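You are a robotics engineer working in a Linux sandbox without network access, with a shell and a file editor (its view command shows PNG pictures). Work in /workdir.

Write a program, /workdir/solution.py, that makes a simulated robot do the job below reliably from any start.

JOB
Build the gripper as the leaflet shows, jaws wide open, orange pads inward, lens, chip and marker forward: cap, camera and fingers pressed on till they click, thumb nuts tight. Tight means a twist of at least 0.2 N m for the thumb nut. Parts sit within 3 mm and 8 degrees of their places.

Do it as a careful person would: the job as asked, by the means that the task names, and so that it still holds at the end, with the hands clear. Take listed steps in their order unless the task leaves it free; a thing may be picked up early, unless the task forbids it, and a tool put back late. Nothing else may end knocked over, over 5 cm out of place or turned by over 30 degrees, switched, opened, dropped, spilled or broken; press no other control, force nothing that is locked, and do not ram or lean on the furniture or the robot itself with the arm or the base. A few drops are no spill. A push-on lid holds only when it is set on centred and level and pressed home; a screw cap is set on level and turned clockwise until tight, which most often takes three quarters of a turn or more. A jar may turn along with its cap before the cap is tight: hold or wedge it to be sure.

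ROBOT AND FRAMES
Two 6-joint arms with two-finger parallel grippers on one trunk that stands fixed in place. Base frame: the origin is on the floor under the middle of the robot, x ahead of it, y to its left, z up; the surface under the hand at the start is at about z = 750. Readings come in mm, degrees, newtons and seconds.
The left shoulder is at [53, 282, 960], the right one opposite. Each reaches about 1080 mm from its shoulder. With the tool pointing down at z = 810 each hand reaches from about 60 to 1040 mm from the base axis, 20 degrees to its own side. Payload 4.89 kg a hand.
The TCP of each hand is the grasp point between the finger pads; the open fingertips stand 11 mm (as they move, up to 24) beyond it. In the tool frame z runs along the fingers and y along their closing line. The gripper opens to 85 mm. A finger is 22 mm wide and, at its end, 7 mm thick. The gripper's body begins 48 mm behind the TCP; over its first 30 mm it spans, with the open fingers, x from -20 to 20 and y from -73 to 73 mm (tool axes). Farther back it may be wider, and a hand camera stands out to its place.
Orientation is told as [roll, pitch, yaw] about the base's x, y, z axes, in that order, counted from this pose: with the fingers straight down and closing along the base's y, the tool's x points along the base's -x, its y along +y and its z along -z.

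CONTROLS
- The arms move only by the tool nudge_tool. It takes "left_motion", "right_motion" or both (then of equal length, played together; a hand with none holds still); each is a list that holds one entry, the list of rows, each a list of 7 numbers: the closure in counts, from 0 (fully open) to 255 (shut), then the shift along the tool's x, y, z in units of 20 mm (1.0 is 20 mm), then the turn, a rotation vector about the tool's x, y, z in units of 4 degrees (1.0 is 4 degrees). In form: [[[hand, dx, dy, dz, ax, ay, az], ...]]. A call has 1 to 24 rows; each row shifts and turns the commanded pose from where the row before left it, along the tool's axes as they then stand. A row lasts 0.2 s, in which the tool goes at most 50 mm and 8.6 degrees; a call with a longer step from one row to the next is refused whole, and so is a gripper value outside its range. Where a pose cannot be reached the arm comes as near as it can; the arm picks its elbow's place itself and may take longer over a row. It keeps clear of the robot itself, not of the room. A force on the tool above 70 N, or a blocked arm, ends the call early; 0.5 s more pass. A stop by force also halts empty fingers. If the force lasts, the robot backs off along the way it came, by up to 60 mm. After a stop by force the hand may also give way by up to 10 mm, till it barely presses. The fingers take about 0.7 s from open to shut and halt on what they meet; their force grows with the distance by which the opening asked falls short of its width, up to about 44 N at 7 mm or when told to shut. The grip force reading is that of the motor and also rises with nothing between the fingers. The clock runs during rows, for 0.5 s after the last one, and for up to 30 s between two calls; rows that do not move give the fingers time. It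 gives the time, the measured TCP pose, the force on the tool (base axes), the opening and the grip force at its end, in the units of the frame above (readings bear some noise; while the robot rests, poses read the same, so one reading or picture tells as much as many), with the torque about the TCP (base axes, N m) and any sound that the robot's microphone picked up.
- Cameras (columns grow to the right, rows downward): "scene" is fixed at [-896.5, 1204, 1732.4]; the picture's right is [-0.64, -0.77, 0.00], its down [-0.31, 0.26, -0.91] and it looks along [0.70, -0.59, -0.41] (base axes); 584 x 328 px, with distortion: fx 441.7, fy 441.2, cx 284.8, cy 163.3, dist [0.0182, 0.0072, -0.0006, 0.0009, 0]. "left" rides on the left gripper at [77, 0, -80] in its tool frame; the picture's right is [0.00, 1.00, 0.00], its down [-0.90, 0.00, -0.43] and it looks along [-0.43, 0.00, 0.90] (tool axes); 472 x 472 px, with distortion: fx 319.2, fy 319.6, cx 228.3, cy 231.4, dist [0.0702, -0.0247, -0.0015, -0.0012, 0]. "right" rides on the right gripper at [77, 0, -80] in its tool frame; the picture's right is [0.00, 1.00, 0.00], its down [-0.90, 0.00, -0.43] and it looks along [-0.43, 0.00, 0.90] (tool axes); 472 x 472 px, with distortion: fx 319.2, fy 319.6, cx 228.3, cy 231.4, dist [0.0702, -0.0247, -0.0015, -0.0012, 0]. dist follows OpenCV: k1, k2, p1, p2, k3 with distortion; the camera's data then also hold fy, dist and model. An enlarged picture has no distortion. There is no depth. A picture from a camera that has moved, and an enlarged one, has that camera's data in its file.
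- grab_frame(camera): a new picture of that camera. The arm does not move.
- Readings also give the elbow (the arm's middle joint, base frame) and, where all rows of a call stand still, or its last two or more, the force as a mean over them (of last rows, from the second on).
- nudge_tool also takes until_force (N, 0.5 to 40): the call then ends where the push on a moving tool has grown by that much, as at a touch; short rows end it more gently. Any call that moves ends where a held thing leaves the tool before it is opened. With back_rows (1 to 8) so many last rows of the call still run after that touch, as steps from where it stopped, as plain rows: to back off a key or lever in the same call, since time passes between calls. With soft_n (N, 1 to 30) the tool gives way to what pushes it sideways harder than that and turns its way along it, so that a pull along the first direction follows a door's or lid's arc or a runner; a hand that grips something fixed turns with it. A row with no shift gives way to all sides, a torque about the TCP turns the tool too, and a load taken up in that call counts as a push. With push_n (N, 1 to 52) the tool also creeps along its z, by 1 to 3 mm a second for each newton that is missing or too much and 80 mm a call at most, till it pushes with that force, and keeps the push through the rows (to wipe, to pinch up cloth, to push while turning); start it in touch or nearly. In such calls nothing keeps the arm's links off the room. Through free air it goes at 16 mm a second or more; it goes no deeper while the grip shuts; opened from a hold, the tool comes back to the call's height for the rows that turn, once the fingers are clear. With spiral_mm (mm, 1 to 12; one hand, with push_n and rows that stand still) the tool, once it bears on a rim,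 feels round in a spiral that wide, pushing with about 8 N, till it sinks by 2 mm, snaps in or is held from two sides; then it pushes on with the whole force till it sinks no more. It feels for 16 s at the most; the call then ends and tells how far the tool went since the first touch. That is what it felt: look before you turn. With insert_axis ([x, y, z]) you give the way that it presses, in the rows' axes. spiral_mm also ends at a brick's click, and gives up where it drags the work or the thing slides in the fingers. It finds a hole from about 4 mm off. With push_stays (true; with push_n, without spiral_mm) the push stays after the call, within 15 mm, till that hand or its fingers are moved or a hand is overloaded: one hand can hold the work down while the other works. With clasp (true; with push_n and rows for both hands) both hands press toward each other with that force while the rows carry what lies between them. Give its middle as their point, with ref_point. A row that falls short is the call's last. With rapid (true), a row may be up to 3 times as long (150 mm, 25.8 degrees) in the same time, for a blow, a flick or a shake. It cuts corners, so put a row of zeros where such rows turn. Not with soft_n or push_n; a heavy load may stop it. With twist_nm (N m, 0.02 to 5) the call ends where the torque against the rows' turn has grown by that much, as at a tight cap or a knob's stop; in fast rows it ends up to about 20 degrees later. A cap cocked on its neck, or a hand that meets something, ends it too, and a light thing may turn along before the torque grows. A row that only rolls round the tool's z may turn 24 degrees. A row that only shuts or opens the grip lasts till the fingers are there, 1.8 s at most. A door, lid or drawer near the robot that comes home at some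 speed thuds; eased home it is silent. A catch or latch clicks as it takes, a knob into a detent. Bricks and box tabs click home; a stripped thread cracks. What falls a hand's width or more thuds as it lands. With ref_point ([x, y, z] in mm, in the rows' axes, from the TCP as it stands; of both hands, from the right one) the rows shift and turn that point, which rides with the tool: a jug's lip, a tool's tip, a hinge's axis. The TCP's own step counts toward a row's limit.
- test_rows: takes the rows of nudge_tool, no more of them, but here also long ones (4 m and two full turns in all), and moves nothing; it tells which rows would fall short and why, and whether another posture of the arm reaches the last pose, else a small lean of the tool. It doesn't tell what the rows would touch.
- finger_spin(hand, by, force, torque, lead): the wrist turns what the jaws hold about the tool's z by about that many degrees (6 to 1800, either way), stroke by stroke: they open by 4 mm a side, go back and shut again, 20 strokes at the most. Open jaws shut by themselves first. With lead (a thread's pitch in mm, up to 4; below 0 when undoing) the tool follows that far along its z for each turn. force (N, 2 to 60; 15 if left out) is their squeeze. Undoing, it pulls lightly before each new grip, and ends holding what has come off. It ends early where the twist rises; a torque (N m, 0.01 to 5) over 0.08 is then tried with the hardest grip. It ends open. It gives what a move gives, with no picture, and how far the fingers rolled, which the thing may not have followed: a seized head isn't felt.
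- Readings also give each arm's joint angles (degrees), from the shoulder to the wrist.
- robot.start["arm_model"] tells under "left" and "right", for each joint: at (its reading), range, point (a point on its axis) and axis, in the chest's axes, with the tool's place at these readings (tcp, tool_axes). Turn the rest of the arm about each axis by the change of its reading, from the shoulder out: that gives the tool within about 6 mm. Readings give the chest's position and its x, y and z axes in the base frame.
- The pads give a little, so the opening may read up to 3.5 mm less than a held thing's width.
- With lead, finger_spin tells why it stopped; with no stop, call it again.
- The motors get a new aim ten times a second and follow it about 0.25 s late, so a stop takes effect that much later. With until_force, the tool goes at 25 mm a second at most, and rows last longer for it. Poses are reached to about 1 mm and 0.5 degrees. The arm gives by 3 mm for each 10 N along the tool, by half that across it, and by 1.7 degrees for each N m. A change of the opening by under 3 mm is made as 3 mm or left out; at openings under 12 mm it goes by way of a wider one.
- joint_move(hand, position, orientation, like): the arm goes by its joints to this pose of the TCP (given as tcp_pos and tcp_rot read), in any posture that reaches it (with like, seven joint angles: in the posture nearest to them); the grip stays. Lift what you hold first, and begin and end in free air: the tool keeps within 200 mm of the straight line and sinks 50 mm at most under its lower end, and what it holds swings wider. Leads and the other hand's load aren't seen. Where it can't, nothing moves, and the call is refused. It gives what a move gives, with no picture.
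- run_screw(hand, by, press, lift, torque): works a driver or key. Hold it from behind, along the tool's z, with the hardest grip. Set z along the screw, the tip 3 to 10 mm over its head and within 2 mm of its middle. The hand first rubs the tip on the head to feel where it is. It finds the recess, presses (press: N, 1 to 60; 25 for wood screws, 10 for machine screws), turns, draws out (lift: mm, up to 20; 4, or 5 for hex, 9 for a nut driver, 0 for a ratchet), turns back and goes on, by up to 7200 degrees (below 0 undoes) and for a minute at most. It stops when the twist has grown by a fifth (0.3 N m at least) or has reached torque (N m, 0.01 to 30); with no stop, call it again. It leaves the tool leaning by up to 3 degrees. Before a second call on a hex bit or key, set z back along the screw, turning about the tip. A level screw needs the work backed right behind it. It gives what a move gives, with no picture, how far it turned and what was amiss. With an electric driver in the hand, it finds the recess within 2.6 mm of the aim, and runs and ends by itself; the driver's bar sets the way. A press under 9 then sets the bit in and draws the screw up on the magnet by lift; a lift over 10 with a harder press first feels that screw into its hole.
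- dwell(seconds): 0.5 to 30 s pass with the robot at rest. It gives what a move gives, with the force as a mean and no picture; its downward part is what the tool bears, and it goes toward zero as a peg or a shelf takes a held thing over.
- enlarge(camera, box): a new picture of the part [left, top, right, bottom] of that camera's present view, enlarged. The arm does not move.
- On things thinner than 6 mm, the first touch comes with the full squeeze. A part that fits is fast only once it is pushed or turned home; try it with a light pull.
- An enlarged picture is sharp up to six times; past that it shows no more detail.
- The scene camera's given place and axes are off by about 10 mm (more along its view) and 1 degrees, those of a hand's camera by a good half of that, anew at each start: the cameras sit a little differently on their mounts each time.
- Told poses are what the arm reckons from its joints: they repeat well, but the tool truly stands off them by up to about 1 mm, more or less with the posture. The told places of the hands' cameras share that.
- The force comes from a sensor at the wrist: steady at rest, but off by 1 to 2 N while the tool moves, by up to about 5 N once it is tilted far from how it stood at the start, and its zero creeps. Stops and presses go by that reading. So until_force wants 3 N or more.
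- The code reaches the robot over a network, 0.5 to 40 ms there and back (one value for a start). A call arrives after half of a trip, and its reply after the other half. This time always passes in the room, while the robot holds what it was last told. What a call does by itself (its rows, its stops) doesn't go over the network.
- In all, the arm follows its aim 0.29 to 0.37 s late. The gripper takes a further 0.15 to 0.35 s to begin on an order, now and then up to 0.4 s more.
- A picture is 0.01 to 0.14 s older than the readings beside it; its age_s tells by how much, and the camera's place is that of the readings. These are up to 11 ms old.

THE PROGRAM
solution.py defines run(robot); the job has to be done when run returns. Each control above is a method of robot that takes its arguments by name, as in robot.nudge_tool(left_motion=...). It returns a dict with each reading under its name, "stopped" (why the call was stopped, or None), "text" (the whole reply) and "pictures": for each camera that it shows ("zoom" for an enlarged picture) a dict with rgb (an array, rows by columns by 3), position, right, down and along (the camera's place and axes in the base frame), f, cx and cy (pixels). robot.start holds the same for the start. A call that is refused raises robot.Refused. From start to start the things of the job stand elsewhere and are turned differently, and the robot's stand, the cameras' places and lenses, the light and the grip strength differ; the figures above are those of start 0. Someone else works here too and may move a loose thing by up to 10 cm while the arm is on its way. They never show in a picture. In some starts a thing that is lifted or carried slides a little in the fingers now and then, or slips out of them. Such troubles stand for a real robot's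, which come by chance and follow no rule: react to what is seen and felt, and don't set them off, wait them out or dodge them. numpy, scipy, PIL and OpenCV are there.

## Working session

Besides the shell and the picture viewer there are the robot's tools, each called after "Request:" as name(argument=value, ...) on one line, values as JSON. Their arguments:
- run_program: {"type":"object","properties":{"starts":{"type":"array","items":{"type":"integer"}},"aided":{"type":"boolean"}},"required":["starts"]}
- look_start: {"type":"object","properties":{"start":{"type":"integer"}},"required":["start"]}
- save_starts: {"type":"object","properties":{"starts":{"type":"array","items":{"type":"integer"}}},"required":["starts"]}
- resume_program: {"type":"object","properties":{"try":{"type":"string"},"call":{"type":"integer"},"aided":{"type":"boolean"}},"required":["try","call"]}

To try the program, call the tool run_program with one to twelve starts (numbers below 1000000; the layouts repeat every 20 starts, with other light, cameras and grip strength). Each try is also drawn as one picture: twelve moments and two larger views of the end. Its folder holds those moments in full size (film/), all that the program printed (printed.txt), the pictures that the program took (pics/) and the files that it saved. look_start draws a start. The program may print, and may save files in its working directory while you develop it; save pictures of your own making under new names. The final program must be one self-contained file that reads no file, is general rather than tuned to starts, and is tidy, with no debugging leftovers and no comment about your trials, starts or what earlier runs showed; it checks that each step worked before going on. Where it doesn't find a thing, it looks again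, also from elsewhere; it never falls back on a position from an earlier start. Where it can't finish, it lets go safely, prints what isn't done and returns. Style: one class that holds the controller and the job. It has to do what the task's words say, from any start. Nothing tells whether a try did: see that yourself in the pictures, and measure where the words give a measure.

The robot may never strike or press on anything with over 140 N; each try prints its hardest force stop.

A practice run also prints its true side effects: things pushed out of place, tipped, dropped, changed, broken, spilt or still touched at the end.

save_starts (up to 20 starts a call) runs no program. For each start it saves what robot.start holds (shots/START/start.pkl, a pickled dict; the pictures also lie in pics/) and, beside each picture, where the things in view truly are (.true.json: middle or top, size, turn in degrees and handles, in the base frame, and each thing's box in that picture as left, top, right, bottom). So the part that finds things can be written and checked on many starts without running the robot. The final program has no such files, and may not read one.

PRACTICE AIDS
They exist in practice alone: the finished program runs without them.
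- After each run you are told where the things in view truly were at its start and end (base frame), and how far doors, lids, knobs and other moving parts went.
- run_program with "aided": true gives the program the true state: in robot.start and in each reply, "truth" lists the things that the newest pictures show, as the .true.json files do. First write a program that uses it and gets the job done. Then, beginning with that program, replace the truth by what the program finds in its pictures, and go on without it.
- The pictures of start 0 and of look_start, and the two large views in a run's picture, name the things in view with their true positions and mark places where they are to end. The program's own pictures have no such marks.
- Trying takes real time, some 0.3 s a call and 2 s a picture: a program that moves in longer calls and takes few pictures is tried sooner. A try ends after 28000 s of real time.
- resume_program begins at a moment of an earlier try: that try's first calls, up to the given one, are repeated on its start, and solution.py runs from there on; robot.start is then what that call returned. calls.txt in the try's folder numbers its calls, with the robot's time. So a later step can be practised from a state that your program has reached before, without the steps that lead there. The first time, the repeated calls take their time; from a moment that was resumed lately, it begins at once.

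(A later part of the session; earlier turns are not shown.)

```bash
cd /workdir; wc -l src/*; ls dev runs | head -120
```

```text
   256 src/a_geom.py
   224 src/b_parts.py
   168 src/c_vision.py
   317 src/c_vision2.py
   271 src/d_robot.py
   642 src/e_job.py
  1878 total
dev:
b1.pkl
b2.pkl
b3.pkl
ba.py
base.py
build.py
c1.py
c2.py
c3.py
c4.py
c5.py
c6.py
cal.pkl
cl.py
corr1l.pkl
corr1r.pkl
corrs.pkl
devfit.py
ed.py
fb.py
fr.py
geom.py
h_data.py
h_drop.py
h_steps.py
h_survey.py
l1.py
ld9.py
m1.pkl
m1.py
m2.py
m3.py
m4.py
m5.py
mont.py
mos.py
ob.py
p1.pkl
p1.py
p2.py
p3.py
par.sh
pl.py
pm.py
r1.py
rec.py
replay.py
rerun.py
s1.py
s2.py
s3.py
sh.py
sm.py
snap.py
sol.py
st1.py
st2.py
stat.py
t1.py
t2.py
t3.py
t4.py
t5.py
tools.py
truth.pkl
tt.py
txt.py
v1.py
v2.py
v3.py
v4.py
v5.py
v6.py
v7.py
v8.py
vn.py

runs:
002_start1
003_start0
004_start0
005_start0
006_start1
007_start1
007_start2
007_start3
007_start4
008_start1
009_start1
009_start2
009_start4
009_start7
010_start100
011_start101
011_start102
011_start103
011_start104
011_start105
011_start106
011_start107
011_start108
011_start109
011_start110
012_start111
012_start112
012_start113
012_start114
012_start115
012_start116
012_start117
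012_start118
012_start119
013_start100
013_start101
013_start107
014_start102
014_start108
014_start109
014_start113
```

```bash
cd /workdir; cat src/d_robot.py
```

```text
# ------------------------------------------------------------------ the robot

HANDS = 'left', 'right'
DOWN = np.diag([-1.0, 1.0, -1.0])


def fingertips(width):
    """How far the fingertips stand beyond the TCP at an opening."""
    return np.sqrt(57.5 ** 2 - (width / 2 - 5.7) ** 2) - 33


def upright(position, yaw):
    """A tool pose with the fingers straight down; at yaw 0 the camera is on the robot's side."""
    return pose(position) @ turned('z', yaw) @ pose(turn=DOWN)


def tilt_of(tool):
    return angle(tool[:3, 2], -UP)


def drawn_back(tool, distance):
    return tool @ pose(-distance * UP)


def levelled(tool, most):
    """A tool pose, turned about its x by no more than so much, so that the fingers' closing line lies more level."""
    slope = np.degrees(np.arctan2(tool[2, 1], -tool[2, 2]))
    return tool @ pose(18 * UP) @ turned('x', np.clip(slope, -most, most)) @ pose(-18 * UP)


def jaws(tool, width):
    """The robot's two fingers, as things."""
    return [Record(form=jaw_shape(), place=tool @ half @ pose((0, width / 2, fingertips(width)))) for half in HALVES]


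@lru_cache(None)
def hand_points(width):
    """Points over the hand at an opening, in the tool frame, and the room that each should be left."""
    jaw, palm = jaw_shape(), palm_shape()
    skin = np.vstack([jaw.edges.point[::2], jaw.faces.point[::2]])
    skin = skin[(skin[:, 2] > -15) | (np.arange(len(skin)) % 4 == 0)]
    points = np.vstack([apply(finger.place, np.vstack([skin, jaw.corners])) for finger in jaws(np.eye(4), width)]
                       + [palm.edges.point[::2], palm.faces.point[::2]])
    return points, np.clip(-0.06 * points[:, 2], 0, 15)


def clearance(points, margins, things):
    """The least room between points and things. The table and the mats may come 2 mm nearer."""
    margins = np.broadcast_to(margins, len(points))
    least = (points[:, 2] - margins).min() - TABLE + 2
    for thing in things:
        offsets = points - middle_of(thing)
        near = np.einsum('ij,ij->i', offsets, offsets) < (thing.form.radius + 25) ** 2
        if near.any():
            room = distance(thing.form, apply(inverse(thing.place), points[near])) - margins[near]
            least = min(least, room.min() + 2 * (thing.name == 'mat'))
    return least


def room_for(tool, width, things):
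    points, margins = hand_points(round(width))
    return clearance(apply(tool, points), margins, things)


@lru_cache(None)
def grasps(name):
    """Ways to hold a kind of part, the best first, each with the tool's pose in the part's frame.

    A nut is always held in the middle of the pads, so that it turns true with the tool.
    """
    out, asides = [], (0,) if name == 'nut' else (0, 3, -3)
    for rank, (point, line, width) in enumerate(HOLDS[name]):
        pointing = np.cross(line, (0, 1, 0)) if line[2] else -UP
        frame = pose(point, np.c_[np.cross(line, pointing), line, pointing])
        for lean, depth, aside, half in product(np.arange(-180, 180, 7.5), (8, 6, 4, 2, 0), asides, HALVES):
            tool = frame @ turned('y', lean) @ half @ pose((aside, 0, depth - fingertips(width)))
            out.append(Record(tool=tool, width=width, cost=0.5 * rank + 0.04 * (8 - depth) ** 2 + 0.2 * abs(aside) + (depth == 0)))
    return sorted(out, key=lambda grasp: grasp.cost)


def fits_hand(name, grasp):
    """Whether nothing of a part but the faces that are gripped is in the hand's way."""
    return distance(kind(name).form, apply(grasp.tool, hand_points(np.ceil(grasp.width) + 2)[0])).min() > 0.6


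class Assembler:
    def __init__(self, robot):
        self.robot, self.reply = robot, robot.start
        self.troubles = RuntimeError, ValueError, cv2.error, robot.Refused
        self.arms = {hand: self.arm_from(robot.start, hand) for hand in HANDS}
        self.fixtures, self.loose, self.built, self.done = [], [], {}, set()
        self.leads, self.strays, self.refuted, self.shunned = [], [], [], []
        self.scans, self.calibrated, self.oriented, self.clicked = 0, False, False, False

    # -------------------------------------------------------------- moving

    @staticmethod
    def arm_from(start, hand):
        """An arm's measures, and what is known of its camera and of the pose that it has been told to hold."""
        model, lens = start['arm_model'][hand], start['pictures'][hand]
        points = np.array(model['point']) @ np.array(start['chest axes']) + start['chest position']
        across = np.array(model['axis'][1])
        flat = points - np.outer(points @ across, across)
        aim = picture(lens).tool
        return Record(base=np.r_[points[0, :2], points[1, 2]], offset=(points[6] - points[0]) @ across,
                      span=np.linalg.norm(flat[3] - flat[1]) + np.linalg.norm(flat[4] - flat[3]),
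                      aim=aim, bias=start[hand + '_tcp_pos'] - aim[:3, 3], doubt=np.diag([0.3] * 3 + [0.003] * 3) ** 2,
                      lens=lens, mount=MOUNT, shift=np.zeros(3), white=None, grip=0, load=None)

    def wrist(self, hand, position, pointing):
        """The way that the tool's x has in the middle of the last joint's range, and the reach to spare, far or near."""
        arm = self.arms[hand]
        centre = position - 242 * pointing - arm.base
        bearing = np.arctan2(centre[1], centre[0]) - np.arcsin(np.clip(arm.offset / np.hypot(*centre[:2]), -1, 1))
        across = np.array([-np.sin(bearing), np.cos(bearing), 0])
        axis = unit(np.cross(pointing, across))
        stretch = np.linalg.norm(centre - arm.offset * across - 100 * axis)
        return -axis, min(arm.span - stretch, stretch - 165)

    def posture(self, hand, tool):
        """The last joint's angle at a tool pose, and the reach to spare."""
        middle, spare = self.wrist(hand, tool[:3, 3], tool[:3, 2])
        return np.degrees(np.arctan2(-middle @ tool[:3, 1], middle @ tool[:3, 0])), spare

    def reaches(self, hand, tool):
        roll, spare = self.posture(hand, tool)
        return abs(roll) < 168 and spare > 12

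    def between(self, hand, start, end, share):
        """A pose on the straight way between two, with the last joint kept within its range."""
        position = start[:3, 3] + share * (end[:3, 3] - start[:3, 3])
        pointing = unit(start[:3, 2] + share * (end[:3, 2] - start[:3, 2]))
        if gap(start, end)[1] < 8:
            return nudged(start, share * change(start, end))
        roll = (1 - share) * self.posture(hand, start)[0] + share * self.posture(hand, end)[0]
        middle = self.wrist(hand, position, pointing)[0]
        return pose(position, np.c_[middle, np.cross(pointing, middle), pointing]) @ turned('z', roll)

    def way(self, hand, goals, pace):
        """The poses, row by row, that lead through the goals at a pace in mm a row."""
        poses = [self.arms[hand].aim]
        for goal in goals:
            start = poses[-1]
            probes = [self.between(hand, start, goal, share) for share in np.linspace(0, 1, 9)]
            length, turn = 8 * np.max([gap(a, b) for a, b in zip(probes, probes[1:])], axis=0)
            count = int(np.ceil(max(length / pace, turn / 8, 1e-3)))
            poses += [self.between(hand, start, goal, k / count) for k in range(1, count + 1)]
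        return poses[1:]

    def move(self, hand, *goals, pace=45, rest=1, **options):
        """Goes through the goals in straight lines; False if the move was stopped."""
        poses = self.way(hand, goals, pace)
        poses += poses[-1:] * rest
        return all(self.play(hand, poses[k:k + 24], **options) for k in range(0, len(poses), 24))

    def play(self, hand, poses, **options):
        """One call of rows. Rows move the commanded pose, so that pose is tracked from them and the readings."""
        arm = self.arms[hand]
        steps = [inverse(a) @ b for a, b in zip([arm.aim] + poses, poses)]
        rows = [[arm.grip, *(step[:3, 3] / 20).tolist(), *(np.degrees(rotvec(step)) / 4).tolist()] for step in steps]
        self.reply = self.robot.nudge_tool(**{hand + '_motion': [rows]}, **options)
        self.clicked |= 'snap' in str(self.reply.get('heard'))
        carry = np.eye(6)
        carry[:3, 3:] = np.cross(np.eye(3), poses[-1][:3, 3] - arm.aim[:3, 3]).T
        arm.aim, arm.doubt = poses[-1], carry @ arm.doubt @ carry.T + np.diag([0.03] * 3 + [1e-4] * 3) ** 2
        off, turn = gap(arm.aim, self.tool(hand))
        arrived = not self.reply['stopped'] and off < 4 and turn < 2
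        self.track(hand, anew=not arrived or 'push_n' in options)
        return arrived

    def tool(self, hand):
        turn = Rotation.from_euler('xyz', self.reply[hand + '_tcp_rot'], degrees=True).as_matrix()
        return pose(self.reply[hand + '_tcp_pos'] - self.arms[hand].bias, turn @ DOWN)

    def track(self, hand, anew):
        arm, noise = self.arms[hand], np.diag([0.45] * 3 + [0.003] * 3) ** 2
        if anew:
            arm.aim, arm.doubt = self.tool(hand), 4 * noise
        else:
            gain = arm.doubt @ np.linalg.inv(arm.doubt + noise)
            arm.aim, arm.doubt = nudged(arm.aim, gain @ change(arm.aim, self.tool(hand))), arm.doubt - gain @ arm.doubt

    def width(self, hand):
        return self.reply[hand + '_gripper_width']

    def roll(self, hand, degrees, pace=23.9, **options):
        """Turns the tool about its own z, at a pace in degrees a row; False if it was stopped."""
        count = int(np.ceil(abs(degrees) / pace))
        start = self.arms[hand].aim
        self.play(hand, [start @ turned('z', degrees * (k + 1) / count) for k in range(count)], **options)
        return not self.reply['stopped']

    def wait(self, hand, rows=3, **options):
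        """Rows that stand still."""
        self.play(hand, [self.arms[hand].aim] * rows, **options)

    def set_jaws(self, hand, width):
        grip = int(np.clip(round(3 * (85.1 - width)), 0, 255))
        if grip != self.arms[hand].grip:
            self.arms[hand].grip = grip
            self.wait(hand, 1)

    def things(self, but=None):
        """All that stands in the room, but one thing."""
        return [thing for thing in self.fixtures + self.loose + list(self.built.values()) if thing is not but]

    def hiders(self, but=None):
        """All that may hide a thing from a camera."""
        return [thing for thing in self.things(but) if thing.name != 'mat']

    def named(self, name):
        return [thing for thing in self.fixtures + self.loose if thing.name == name]

    def free(self, hand, tool, room):
        """Whether the hand, with what it holds, can be at a pose with so much room around it."""
        things, load = self.things(), self.arms[hand].load
        if not self.reaches(hand, tool) or room_for(tool, self.width(hand), things) < room:
            return False
        return not load or clearance(apply(tool @ load.place, load.form.edges.point[::2]), 0, things) > room

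    def travel(self, hand, goal):
        """Takes the hand to a pose in free air, over and round what is in the way."""
        start = self.arms[hand].aim
        detours = sorted(product((0, 25, 60, 110, 180, 260), (0, 70, 150, -70)), key=lambda detour: np.abs(detour).sum())
        for room, (rise, back) in product((10, 2), detours):
            top = max(start[2, 3], goal[2, 3]) + rise
            over = [pose((-back, 0, top - end[2, 3])) @ end for end in (start, goal)]
            goals = [end for end, was in zip(over, (start, goal)) if gap(end, was)[0] > 1] + [goal]
            way = [tool for tool in self.way(hand, goals, 20) if min(gap(tool, start)[0], gap(tool, goal)[0]) > 15]
            if all(self.free(hand, tool, room) for tool in way):
                if not self.move(hand, *goals):
                    raise RuntimeError('the %s hand was stopped on its way: %s' % (hand, self.reply['stopped']))
                return
        raise RuntimeError('there is no free way for the %s hand' % hand)

    def park(self, hand):
        side = 1 if hand == 'left' else -1
        goal = upright((500, 520 * side, 1130), 90 * side)
        if gap(self.arms[hand].aim, goal)[0] > 5:
            self.travel(hand, goal)
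        self.set_jaws(hand, 85)

    def hand_for(self, thing):
        """The hand on a thing's side of the body, with the other one moved out of its way."""
        hand = 'left' if middle_of(thing)[1] > self.built['body'].place[1, 3] / 2 else 'right'
        self.take_turn(hand)
        return hand

    def take_turn(self, hand):
        """Makes room for one hand."""
        self.park(HANDS[1 - HANDS.index(hand)])

    # -------------------------------------------------------------- looking

    def look(self, hand, point=None, radius=None):
        """A picture from where the hand is: all of it, or enlarged round a point."""
        arm = self.arms[hand]
        if point is None:
            data = self.robot.grab_frame(camera=hand)['pictures'][hand]
        else:
            whole = arm.lens
            local = apply(inverse(self.tool(hand) @ arm.mount), point)
            size = whole['rgb'].shape[0]
            half = np.clip(whole['f'] * radius * np.linalg.norm(local) / local[2] ** 2, size / 12, size / 2)
            middle = np.clip([whole['cx'], whole['cy']] + whole['f'] * local[:2] / local[2], half, size - half)
            data = self.robot.enlarge(camera=hand, box=np.r_[middle - half, middle + half].tolist())['pictures']['zoom']
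        view = picture(data, arm.mount, arm.shift, arm.white)
        view.hand, view.hiders = hand, jaws(view.tool, self.width(hand))
        arm.bias += 0.2 * (self.tool(hand)[:3, 3] - view.tool[:3, 3])
        return view
```

```bash
cd /workdir; sed -n 1,330p src/e_job.py
```

```text
    def close_views(self, hand, point, radius):
        """Three near pictures of a point: one from above and two from the sides."""
        arm, rays = self.arms[hand], np.array([(-0.12, 0, 1), (-0.5, 0.42, 1), (-0.5, -0.42, 1)])
        roll = self.posture(hand, arm.aim)[0]
        handy = sorted((upright(point, yaw) for yaw in range(0, 360, 20)), key=lambda turn: abs(self.posture(hand, turn)[0] - 0.7 * roll))
        for spread, height, turn in product((1, 0.5), (190, 240, 300), handy):
            tools = [turn @ pose(-height * ray * (spread, spread, 1) - arm.mount[:3, 3]) for ray in rays]
            if all(self.free(hand, tool, 20 * spread) for tool in tools):
                views = []
                for tool in tools:
                    self.travel(hand, tool)
                    views.append(self.look(hand, point, radius))
                return views
        raise RuntimeError('there is no room to look from near')

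    # -------------------------------------------------------------- surveying the table

    def survey(self):
        """Looks over the table, from other places each time, for the body, the mats and the loose parts."""
        squares = self.scan()
        views = [view for square in squares for view in (square.wide, square.sharp)]
        if self.calibrated:
            self.follow_body(squares, views)
        else:
            self.calibrate(squares, views)
        self.find_mats(squares, views)
        self.take_stock(squares, views)

    def scan(self):
        """Pictures of the whole table from above: for each square a wide one and a sharp one."""
        squares, variant = [], self.scans
        self.scans += 1
        for hand, side, places in (('right', -1, ((500, -450), (740, -450), (740, -225), (500, -225))),
                                   ('left', 1, ((500, 450), (740, 450), (740, 225), (740, 0), (500, 0), (500, 225)))):
            self.take_turn(hand)
            ways = [upright((0, 0, 0), side * yaw) @ turned('y', 13) for yaw in np.roll((90, 50, 130), -variant)]
            for place in np.add(places, 35 * np.sin([1.6 * variant, 2.4 * variant])):
                tools = [pose(np.r_[place, height] - apply(way, MOUNT[:3, 3])) @ way for height in (1230, 1170) for way in ways]
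                for tool in [tool for tool in tools if self.free(hand, tool, 15)][:1]:
                    self.travel(hand, tool)
                    squares.append(Record(place=place, wide=self.look(hand), sharp=self.look(hand, (*place, TABLE + 10), 165)))
        return squares

    def calibrate(self, squares, views):
        """Finds the leaflet's board and the body, and on the body how the two cameras truly sit."""
        front = []
        for y in 110, 0, -110:
            self.travel('left', upright((520, y, 1150), 0) @ turned('y', -15))
            front.append(self.look('left'))
        for hand, arm in self.arms.items():
            arm.white = table_colour([square.sharp for square in squares if square.sharp.hand == hand])
        for view in views:
            view.white = self.arms[view.hand].white
        self.fixtures = leaflet_board(front)
        body = self.built['body'] = body_among(squares)
        found = {hand: self.calibrate_on(hand, body) for hand in HANDS}
        centre = np.r_[np.mean([one.place[:2, 3] for one in found.values()], axis=0), TABLE]
        body.place = pose(centre, found['left'].place[:3, :3])
        for hand, arm in self.arms.items():
            arm.mount, arm.shift = found[hand].mount, centre - found[hand].place[:3, 3]
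            arm.bias, arm.aim = arm.bias - arm.shift, pose(arm.shift) @ arm.aim
        for view in views + front:
            view.pose = pose(self.arms[view.hand].shift) @ view.tool @ self.arms[view.hand].mount
        self.fixtures, self.calibrated = leaflet_board(front), True

    def calibrate_on(self, hand, body):
        """A camera's pose on its hand and the body's place, from pictures of the body all round."""
        side, centre = 1 if hand == 'left' else -1, middle_of(body)
        self.take_turn(hand)
        views = []
        for yaw, tilt in (130, 0), (90, 10), (60, 22), (10, -18), (0, 0), (-50, -15):
            for away, less in product((220, 260, 300), (1, 0.5, 0)):
                turn = upright((0, 0, 0), side * yaw) @ turned('y', tilt * less)
                tool = pose(centre - apply(turn @ MOUNT, away * UP)) @ turn
                if self.free(hand, tool, 35):
                    self.travel(hand, tool)
                    views.append(self.look(hand, centre, 100))
                    break
        found = calibration(views, body.form, body.place) if len(views) > 3 else None
        if not found or found.score < 0.45:
            raise RuntimeError('the %s camera could not be calibrated on the body' % hand)
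        return found

    def move_built(self, place):
        """Takes the body, with all that is built on it, to stand at a place."""
        moved = place @ inverse(self.built['body'].place)
        for thing in self.built.values():
            thing.place = moved @ thing.place

    def follow_body(self, squares, views):
        """Finds the body again. If it is not where it was, it is sought all round that place."""
        body = self.built['body']
        was, parts = body.place, [part for part in self.built.values() if part is not body]
        above = min(squares, key=lambda square: np.linalg.norm(square.place - was[:2, 3])).wide

        def sought(place):
            self.move_built(place)
            return slid([above], body.form, place, np.mgrid[-120:121:3, -120:121:3, :1].reshape(3, -1).T, parts)

        def fitted(place):
            self.move_built(place)
            return refine(sharpest(views, middle_of(body)), body.form, place, (4, 3, 2, 1.2, 0.7, 0.4), parts,
                          trust=(10, 10, 0.3, 0.1, 0.1, 10), play=0.4, limit=1200)

        fits = [fitted(was)]
        if fits[0].score < 0.5:
            rough = sorted((sought(was @ turned('z', yaw)) for yaw in range(-48, 49, 3)), key=lambda fit: -fit.score)
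            fits += [fitted(fit.place) for fit in rough[:6]]
        best = max(fits, key=lambda fit: fit.score)
        self.note('body again', [round(f.score, 2) for f in fits], change(was, best.place))
        self.move_built(best.place if best.score > 0.35 else was)

    def find_mats(self, squares, views):
        plans = [ground_plan(square.wide, (*square.place, TABLE + 8), 330) for square in squares if 150 < abs(square.place[1]) < 300]
        mats = []
        for fit in find('mat', plans, views, tries=8) + self.named('mat'):
            if fit.merit > 0.35 and all(overlap(fit, mat) < 0.05 for mat in mats):
                mats.append(fit)
        if len(mats) < 2:
            raise RuntimeError('the mats are not in sight')
        self.fixtures = [thing for thing in self.fixtures if thing.name != 'mat'] + mats

    def likelihood(self, point):
        """How likely a part is to lie at a point: less so far from the mats."""
        beyond = min(np.abs(apply(inverse(mat.place), point)[:2]).max() for mat in self.named('mat')) - 150
        return 1 / (1 + (max(0, beyond) / 150) ** 2)

    def take_stock(self, squares, views):
        """Finds the parts that are not yet built in, and the camera's stand. Weak finds and unknown spots are kept as leads."""
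        plans = [ground_plan(square.sharp, (*square.place, TABLE + 15), 175) for square in squares]
        mats, fits = self.named('mat'), []
        wanted = self.wanted() + Counter(stand=1 - len(self.named('stand')))
        for name in sorted(wanted, key=lambda name: -kind(name).form.radius):
            taken = [fit for fit in fits if fit.merit > 0.4] + [self.built['body']] + self.named('leaflet')
            fits += find(name, plans, views, mats, tries=4 + 4 * wanted[name], taken=taken, wanted=wanted[name])
        self.loose, self.leads = [], []
        for fit in fits:
            fit.merit *= self.likelihood(middle_of(fit))
        for fit in sorted(fits, key=lambda fit: -fit.merit * fit.form.radius ** 0.3):
            others = [thing for thing in self.hiders() if thing.name not in ('stand', 'rails')]
            same = [other for other in self.leads + self.named('stand') if other.name == fit.name]
            if fit.merit < 0.06 or any(overlap(fit, other) > 0.4 for other in others + same):
                continue
            if wanted[fit.name] > 0 and fit.merit > 0.28:
                wanted[fit.name] -= 1
                (self.fixtures if fit.name == 'stand' else self.loose).append(fit)
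            else:
                self.leads.append(fit)
        for card in self.named('tile') + self.named('card'):
            rails = Record(name='rails', form=rails_shape(), place=card.place)
            if angle(card.place[:3, 2], UP) < 10 and all(overlap(rails, other) < 0.1 for other in self.named('rails')):
                self.fixtures.append(rails)
        known = [thing for thing in self.hiders() if getattr(thing, 'merit', 1) > 0.35]
        self.strays = strays(views, known, mats, (640, 0), (310, 650))
        for stray in self.strays:
            stray.merit *= self.likelihood(stray.point)
        self.note('stock', ' '.join('%s%.0f' % (t.name[:3], 100 * t.merit) for t in self.loose), '|', [(*s.point[:2].astype(int).tolist(), round(float(s.merit), 2)) for s in self.strays if s.merit > 0.3])

    def wanted(self):
        return Counter(todo.name for todo in STEPS if todo.label not in self.built)

    # -------------------------------------------------------------- finding one part

    def candidates(self, name):
        """Where a part of a kind may be, the likeliest first: the parts that were found, then leads and unknown spots."""
        form, mats = kind(name).form, self.named('mat')
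        spots = [Record(name=name, form=form, place=rested(form, pose(stray.point), mats), merit=stray.merit / 2) for stray in self.strays]
        leads = []
        for lead in sorted([lead for lead in self.leads if lead.name == name] + spots, key=lambda lead: self.failures(lead) - lead.merit):
            if all(overlap(lead, other) < 0.3 for other in leads + self.named(name)):
                leads.append(lead)
        return sorted(self.named(name), key=lambda part: (self.failures(part), angle(part.place[:3, 2], UP) // 30, -part.merit)) + leads[:6]

    def failures(self, part):
        """How often a part has been looked for in vain at its place."""
        return sum(other.name == part.name and overlap(other, part) > 0.3 for other in self.refuted)

    def inspect(self, hand, part):
        """A loose part as it is seen from near, or None if it is not there."""
        name, point, mats = part.name, middle_of(part), self.named('mat')
        radius = max(50, part.form.radius + 25)
        views = self.close_views(hand, point, radius)
        doubles = [other for other in self.loose + self.named('stand') if overlap(part, other) > 0.4]
        hiders = [other for other in self.hiders() if all(other is not double for double in doubles)]
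        on_floor = overlap(part, self.built['body']) < 0.1

        def fitted(place):
            return appraised(views, name, place, (2, 1.2, 0.8, 0.4, 0.25, 0.2), hiders, mats if on_floor else None, trust=(4, 10))

        fits = find(name, [ground_plan(views[0], point, radius + 20)], views, mats, 25, 10, hiders) if on_floor else []
        best = best_of(fitted(fit.place) for fit in fits[:3] + [part])
        for _ in range(2):
            if on_floor and best.merit < 0.5 and part.form.radius < 30:
                best = best_of([best, fitted(tried_out(name, views, middle_of(best), mats, hiders).place)])
        best = best_of([best] + [fitted(best.place @ slip) for slip in LOOK_ALIKES.get(name, [])])
        self.note('inspect', name, part.merit, best.merit, middle_of(best), angle(best.place[:3, 2], UP), 'floor', height_over_floor(apply(best.place, best.form.edges.point), mats), views=views, items=[best])
        return best if best.merit > (0.34 if on_floor else 0.26) else None

    def on_body(self, todo):
        """The part for a step, as a list, if it has fallen on the body or was left unfinished in its seat."""
        body, hiders = self.built['body'], self.hiders()
        views = self.close_views(self.hand_for(body), apply(body.place, 50 * UP), 110)
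        self.see_carrier(views, todo)
        places = [fit.place for fit in fallen(todo.name, views, middle_of(body), hiders)[:12]]
        places += [lifted(self.seat(todo), height) for height in np.arange(0, todo.entry + 2, 4)]
        fits = [appraised(views, todo.name, place, (2.5, 1.5, 1, 0.6, 0.3), hiders, trust=(5, 10)) for place in places]
        twins = [part for part in self.built.values() if part.name == todo.name]
        fits = [fit for fit in fits if all(np.linalg.norm(middle_of(fit) - middle_of(twin)) > 8 for twin in twins)]
        self.note('on body', [round(f.merit, 2) for f in fits], middle_of(best_of(fits)), views=views, items=[best_of(fits)])
        return [fit for fit in [best_of(fits)] if fit.merit > 0.3]

    def locate(self, todo, part=None):
        """A loose part for a step, seen from near, and the hand on its side: the one that is given, else the likeliest."""
        name = todo.name
        mislaid = not part and self.scans > 1 and len(self.named(name)) < self.wanted()[name]
        for part in [part] if part else (self.on_body(todo) if mislaid else []) + self.candidates(name):
            hand = self.hand_for(part)
            self.set_jaws(hand, 85)
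            found, sure = self.inspect(hand, part), part.merit > 0.45 and not self.failures(part)
            self.loose = [other for other in self.loose if other is not part]
            if found:
                self.take_for(found)
                return found, hand
            self.refuted.append(part)
            if sure:
                raise RuntimeError('a %s is no longer where it was' % name)
        raise RuntimeError('no %s is in sight' % name)

    def take_for(self, part):
        """Enters a part that has been seen from near, in place of whatever else it had been taken for."""
        def other(thing):
            return overlap(part, thing) < 0.4 or thing.name != part.name and thing.merit > 0.45

        self.loose = [thing for thing in self.loose if other(thing)] + [part]
        self.fixtures = [thing for thing in self.fixtures if thing.name != 'stand' or other(thing)]
        self.strays = [stray for stray in self.strays if np.linalg.norm(stray.point - middle_of(part)) > 20]

    # -------------------------------------------------------------- planning

    def effort(self, hand, tool):
        """How awkward a pose is for the arm, counting the troubles that were met there."""
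        troubles = sum(np.linalg.norm((tool - other)[:3, 3]) < 12 and np.sum(tool[:3, :3] * other[:3, :3]) > 2.93 for other in self.shunned)
        return (tilt_of(tool) / 40) ** 2 + (self.posture(hand, tool)[0] / 150) ** 2 + troubles

    def easiest(self, hand, tools, width, things):
        """Of the poses for a grasp, the one that suits the arm and leaves the hand most room, or None."""
        best, points = None, hand_points(round(width))[0]
        for effort, tool in sorted(((self.effort(hand, tool), tool) for tool in tools), key=lambda pair: pair[0]):
            if best and effort >= best.cost:
                break
            if (self.reaches(hand, tool) and self.reaches(hand, drawn_back(tool, 45))
                    and height_over_floor(apply(tool, points), self.named('mat')) > 0.9 and room_for(tool, width, things) > 1):
                for opening in width + 11, width + 6:
                    room = min(room_for(drawn_back(tool, back), opening, things) for back in (0, 20, 45))
                    cost = effort + (opening < width + 11) + 0.8 * max(0, 4 - room) ** 2
                    if room > 1 and (not best or cost < best.cost):
                        best = Record(tool=tool, opening=opening, cost=cost)
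        return best

    @staticmethod
    def lying(part):
        """A part's place as it is to be gripped: level if it nearly is, and a round part with its y level."""
        place, middle = part.place, middle_of(part)
        for way in np.vstack([place[:3, :3].T, -place[:3, :3].T]):
            if angle(way, UP) < 3:
                place = pose(middle) @ aligning(way, UP) @ pose(-middle) @ place
        if kind(part.name).round and 1 < angle(place[:3, 2], UP) < 179:
            level = unit(np.cross(UP, place[:3, 2]))
            place = pose(place[:3, 3], np.c_[np.cross(level, place[:3, 2]), level, place[:3, 2]])
        return place

    def transfer(self, hand, part, goals, lean, slack):
        """The best grasp that serves where a part lies and at one of the goals, leaning there by no more than so much.

        The fingers may come more level than the part lies, by the slack, and turn it as they shut.
        """
        things, best = self.things(part), None
        places = [self.lying(part) @ same for same in kind(part.name).symmetries]
        for grasp in grasps(part.name):
            if best and grasp.cost >= best.cost:
                break
            puts = [tool for tool in (goal @ grasp.tool for goal in goals) if tilt_of(tool) < lean]
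            picks = puts and [levelled(place @ grasp.tool, slack) for place in places]
            picks = [tool for tool in picks if tilt_of(tool) < 62 and abs(tool[2, 1]) < 0.75]
            if picks and fits_hand(part.name, grasp):
                pick = self.easiest(hand, picks, grasp.width, things)
                put = pick and self.easiest(hand, puts, grasp.width, things)
                if put and (not best or grasp.cost + pick.cost + put.cost < best.cost):
                    best = Record(grasp=grasp, pick=pick, put=put, cost=grasp.cost + pick.cost + put.cost, final=lean < 10)
        return best

    def seat(self, todo):
        return self.built[todo.carrier].place @ todo.seat

    def resting_places(self, hand, part, up, mat):
        """Poses over free spots of a mat in which a part has one of its ways up.

        A part on its side is laid with its top toward the arm, and a squat one may be let go a little higher.
        """
        others = np.vstack([apply(thing.place, thing.form.edges.point[::5]) for thing in self.hiders(part)]
                           + [stray.point for stray in self.strays if stray.merit > 0.3])
        reach = 95 - 0.6 * part.form.radius
        spots = apply(mat.place, [(x, y, 8) for x, y in product(np.linspace(-reach, reach, 7), repeat=2)])
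        room = cKDTree(others[:, :2]).query(spots[:, :2])[0] - part.form.radius
        appeal = np.minimum(room, 60) - 0.05 * np.linalg.norm(spots - middle_of(part), axis=1) - 0.05 * np.abs(spots[:, 0] - 600)
        lying, height = aligning(up, UP) @ pose(-part.form.middle), 7 if kind(part.name).round and up[2] else 2
        chosen, places = [], []
        for spot, free in zip(spots[np.argsort(-appeal)], room[np.argsort(-appeal)]):
            if len(chosen) < 3 and free > 8 and all(np.linalg.norm(spot - other) > 60 for other in chosen):
                chosen.append(spot)
                toward = np.degrees(np.arctan2(*(self.arms[hand].base - spot)[1::-1]) - np.arctan2(*lying[1::-1, 2]))
                yaws = range(0, 360, 45) if up[2] or part.place[2, 2] < -0.5 else (toward - 30, toward, toward + 30)
                places += [lifted(rested(part.form, pose(spot) @ turned('z', yaw) @ lying, [mat]), height) for yaw in yaws]
        return places

    def plan(self, hand, part, todo, moves):
        """The next move for a part: to its seat if a good grasp serves, else to a mat, upright or as it lies, to be gripped anew.

        The more such moves it has behind it, the less another is liked; the fourth goes to the other mat.
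        """
        seat = lifted(self.seat(todo), todo.early)
        seats, best = [seat @ same for same in kind(part.name).symmetries], None
        side = np.array(max(SIDES, key=lambda way: self.lying(part)[2, :3] @ way), float)
        mats = sorted(self.named('mat'), key=lambda mat: np.linalg.norm(middle_of(mat) - middle_of(part)), reverse=moves == 3)
        options = (0, None, None), (4, UP, mats[0]), (11, side, mats[0]), (14, UP, mats[1]), (18, side, mats[1])
        for slack, (detour, up, mat) in product((0, 12, 24), options):
            extra = detour * (1 + 2 * moves) + 0.5 * slack
            if not best or best.cost > extra:
                goals, lean = (self.resting_places(hand, part, up, mat), 62) if mat else (seats, 5)
```

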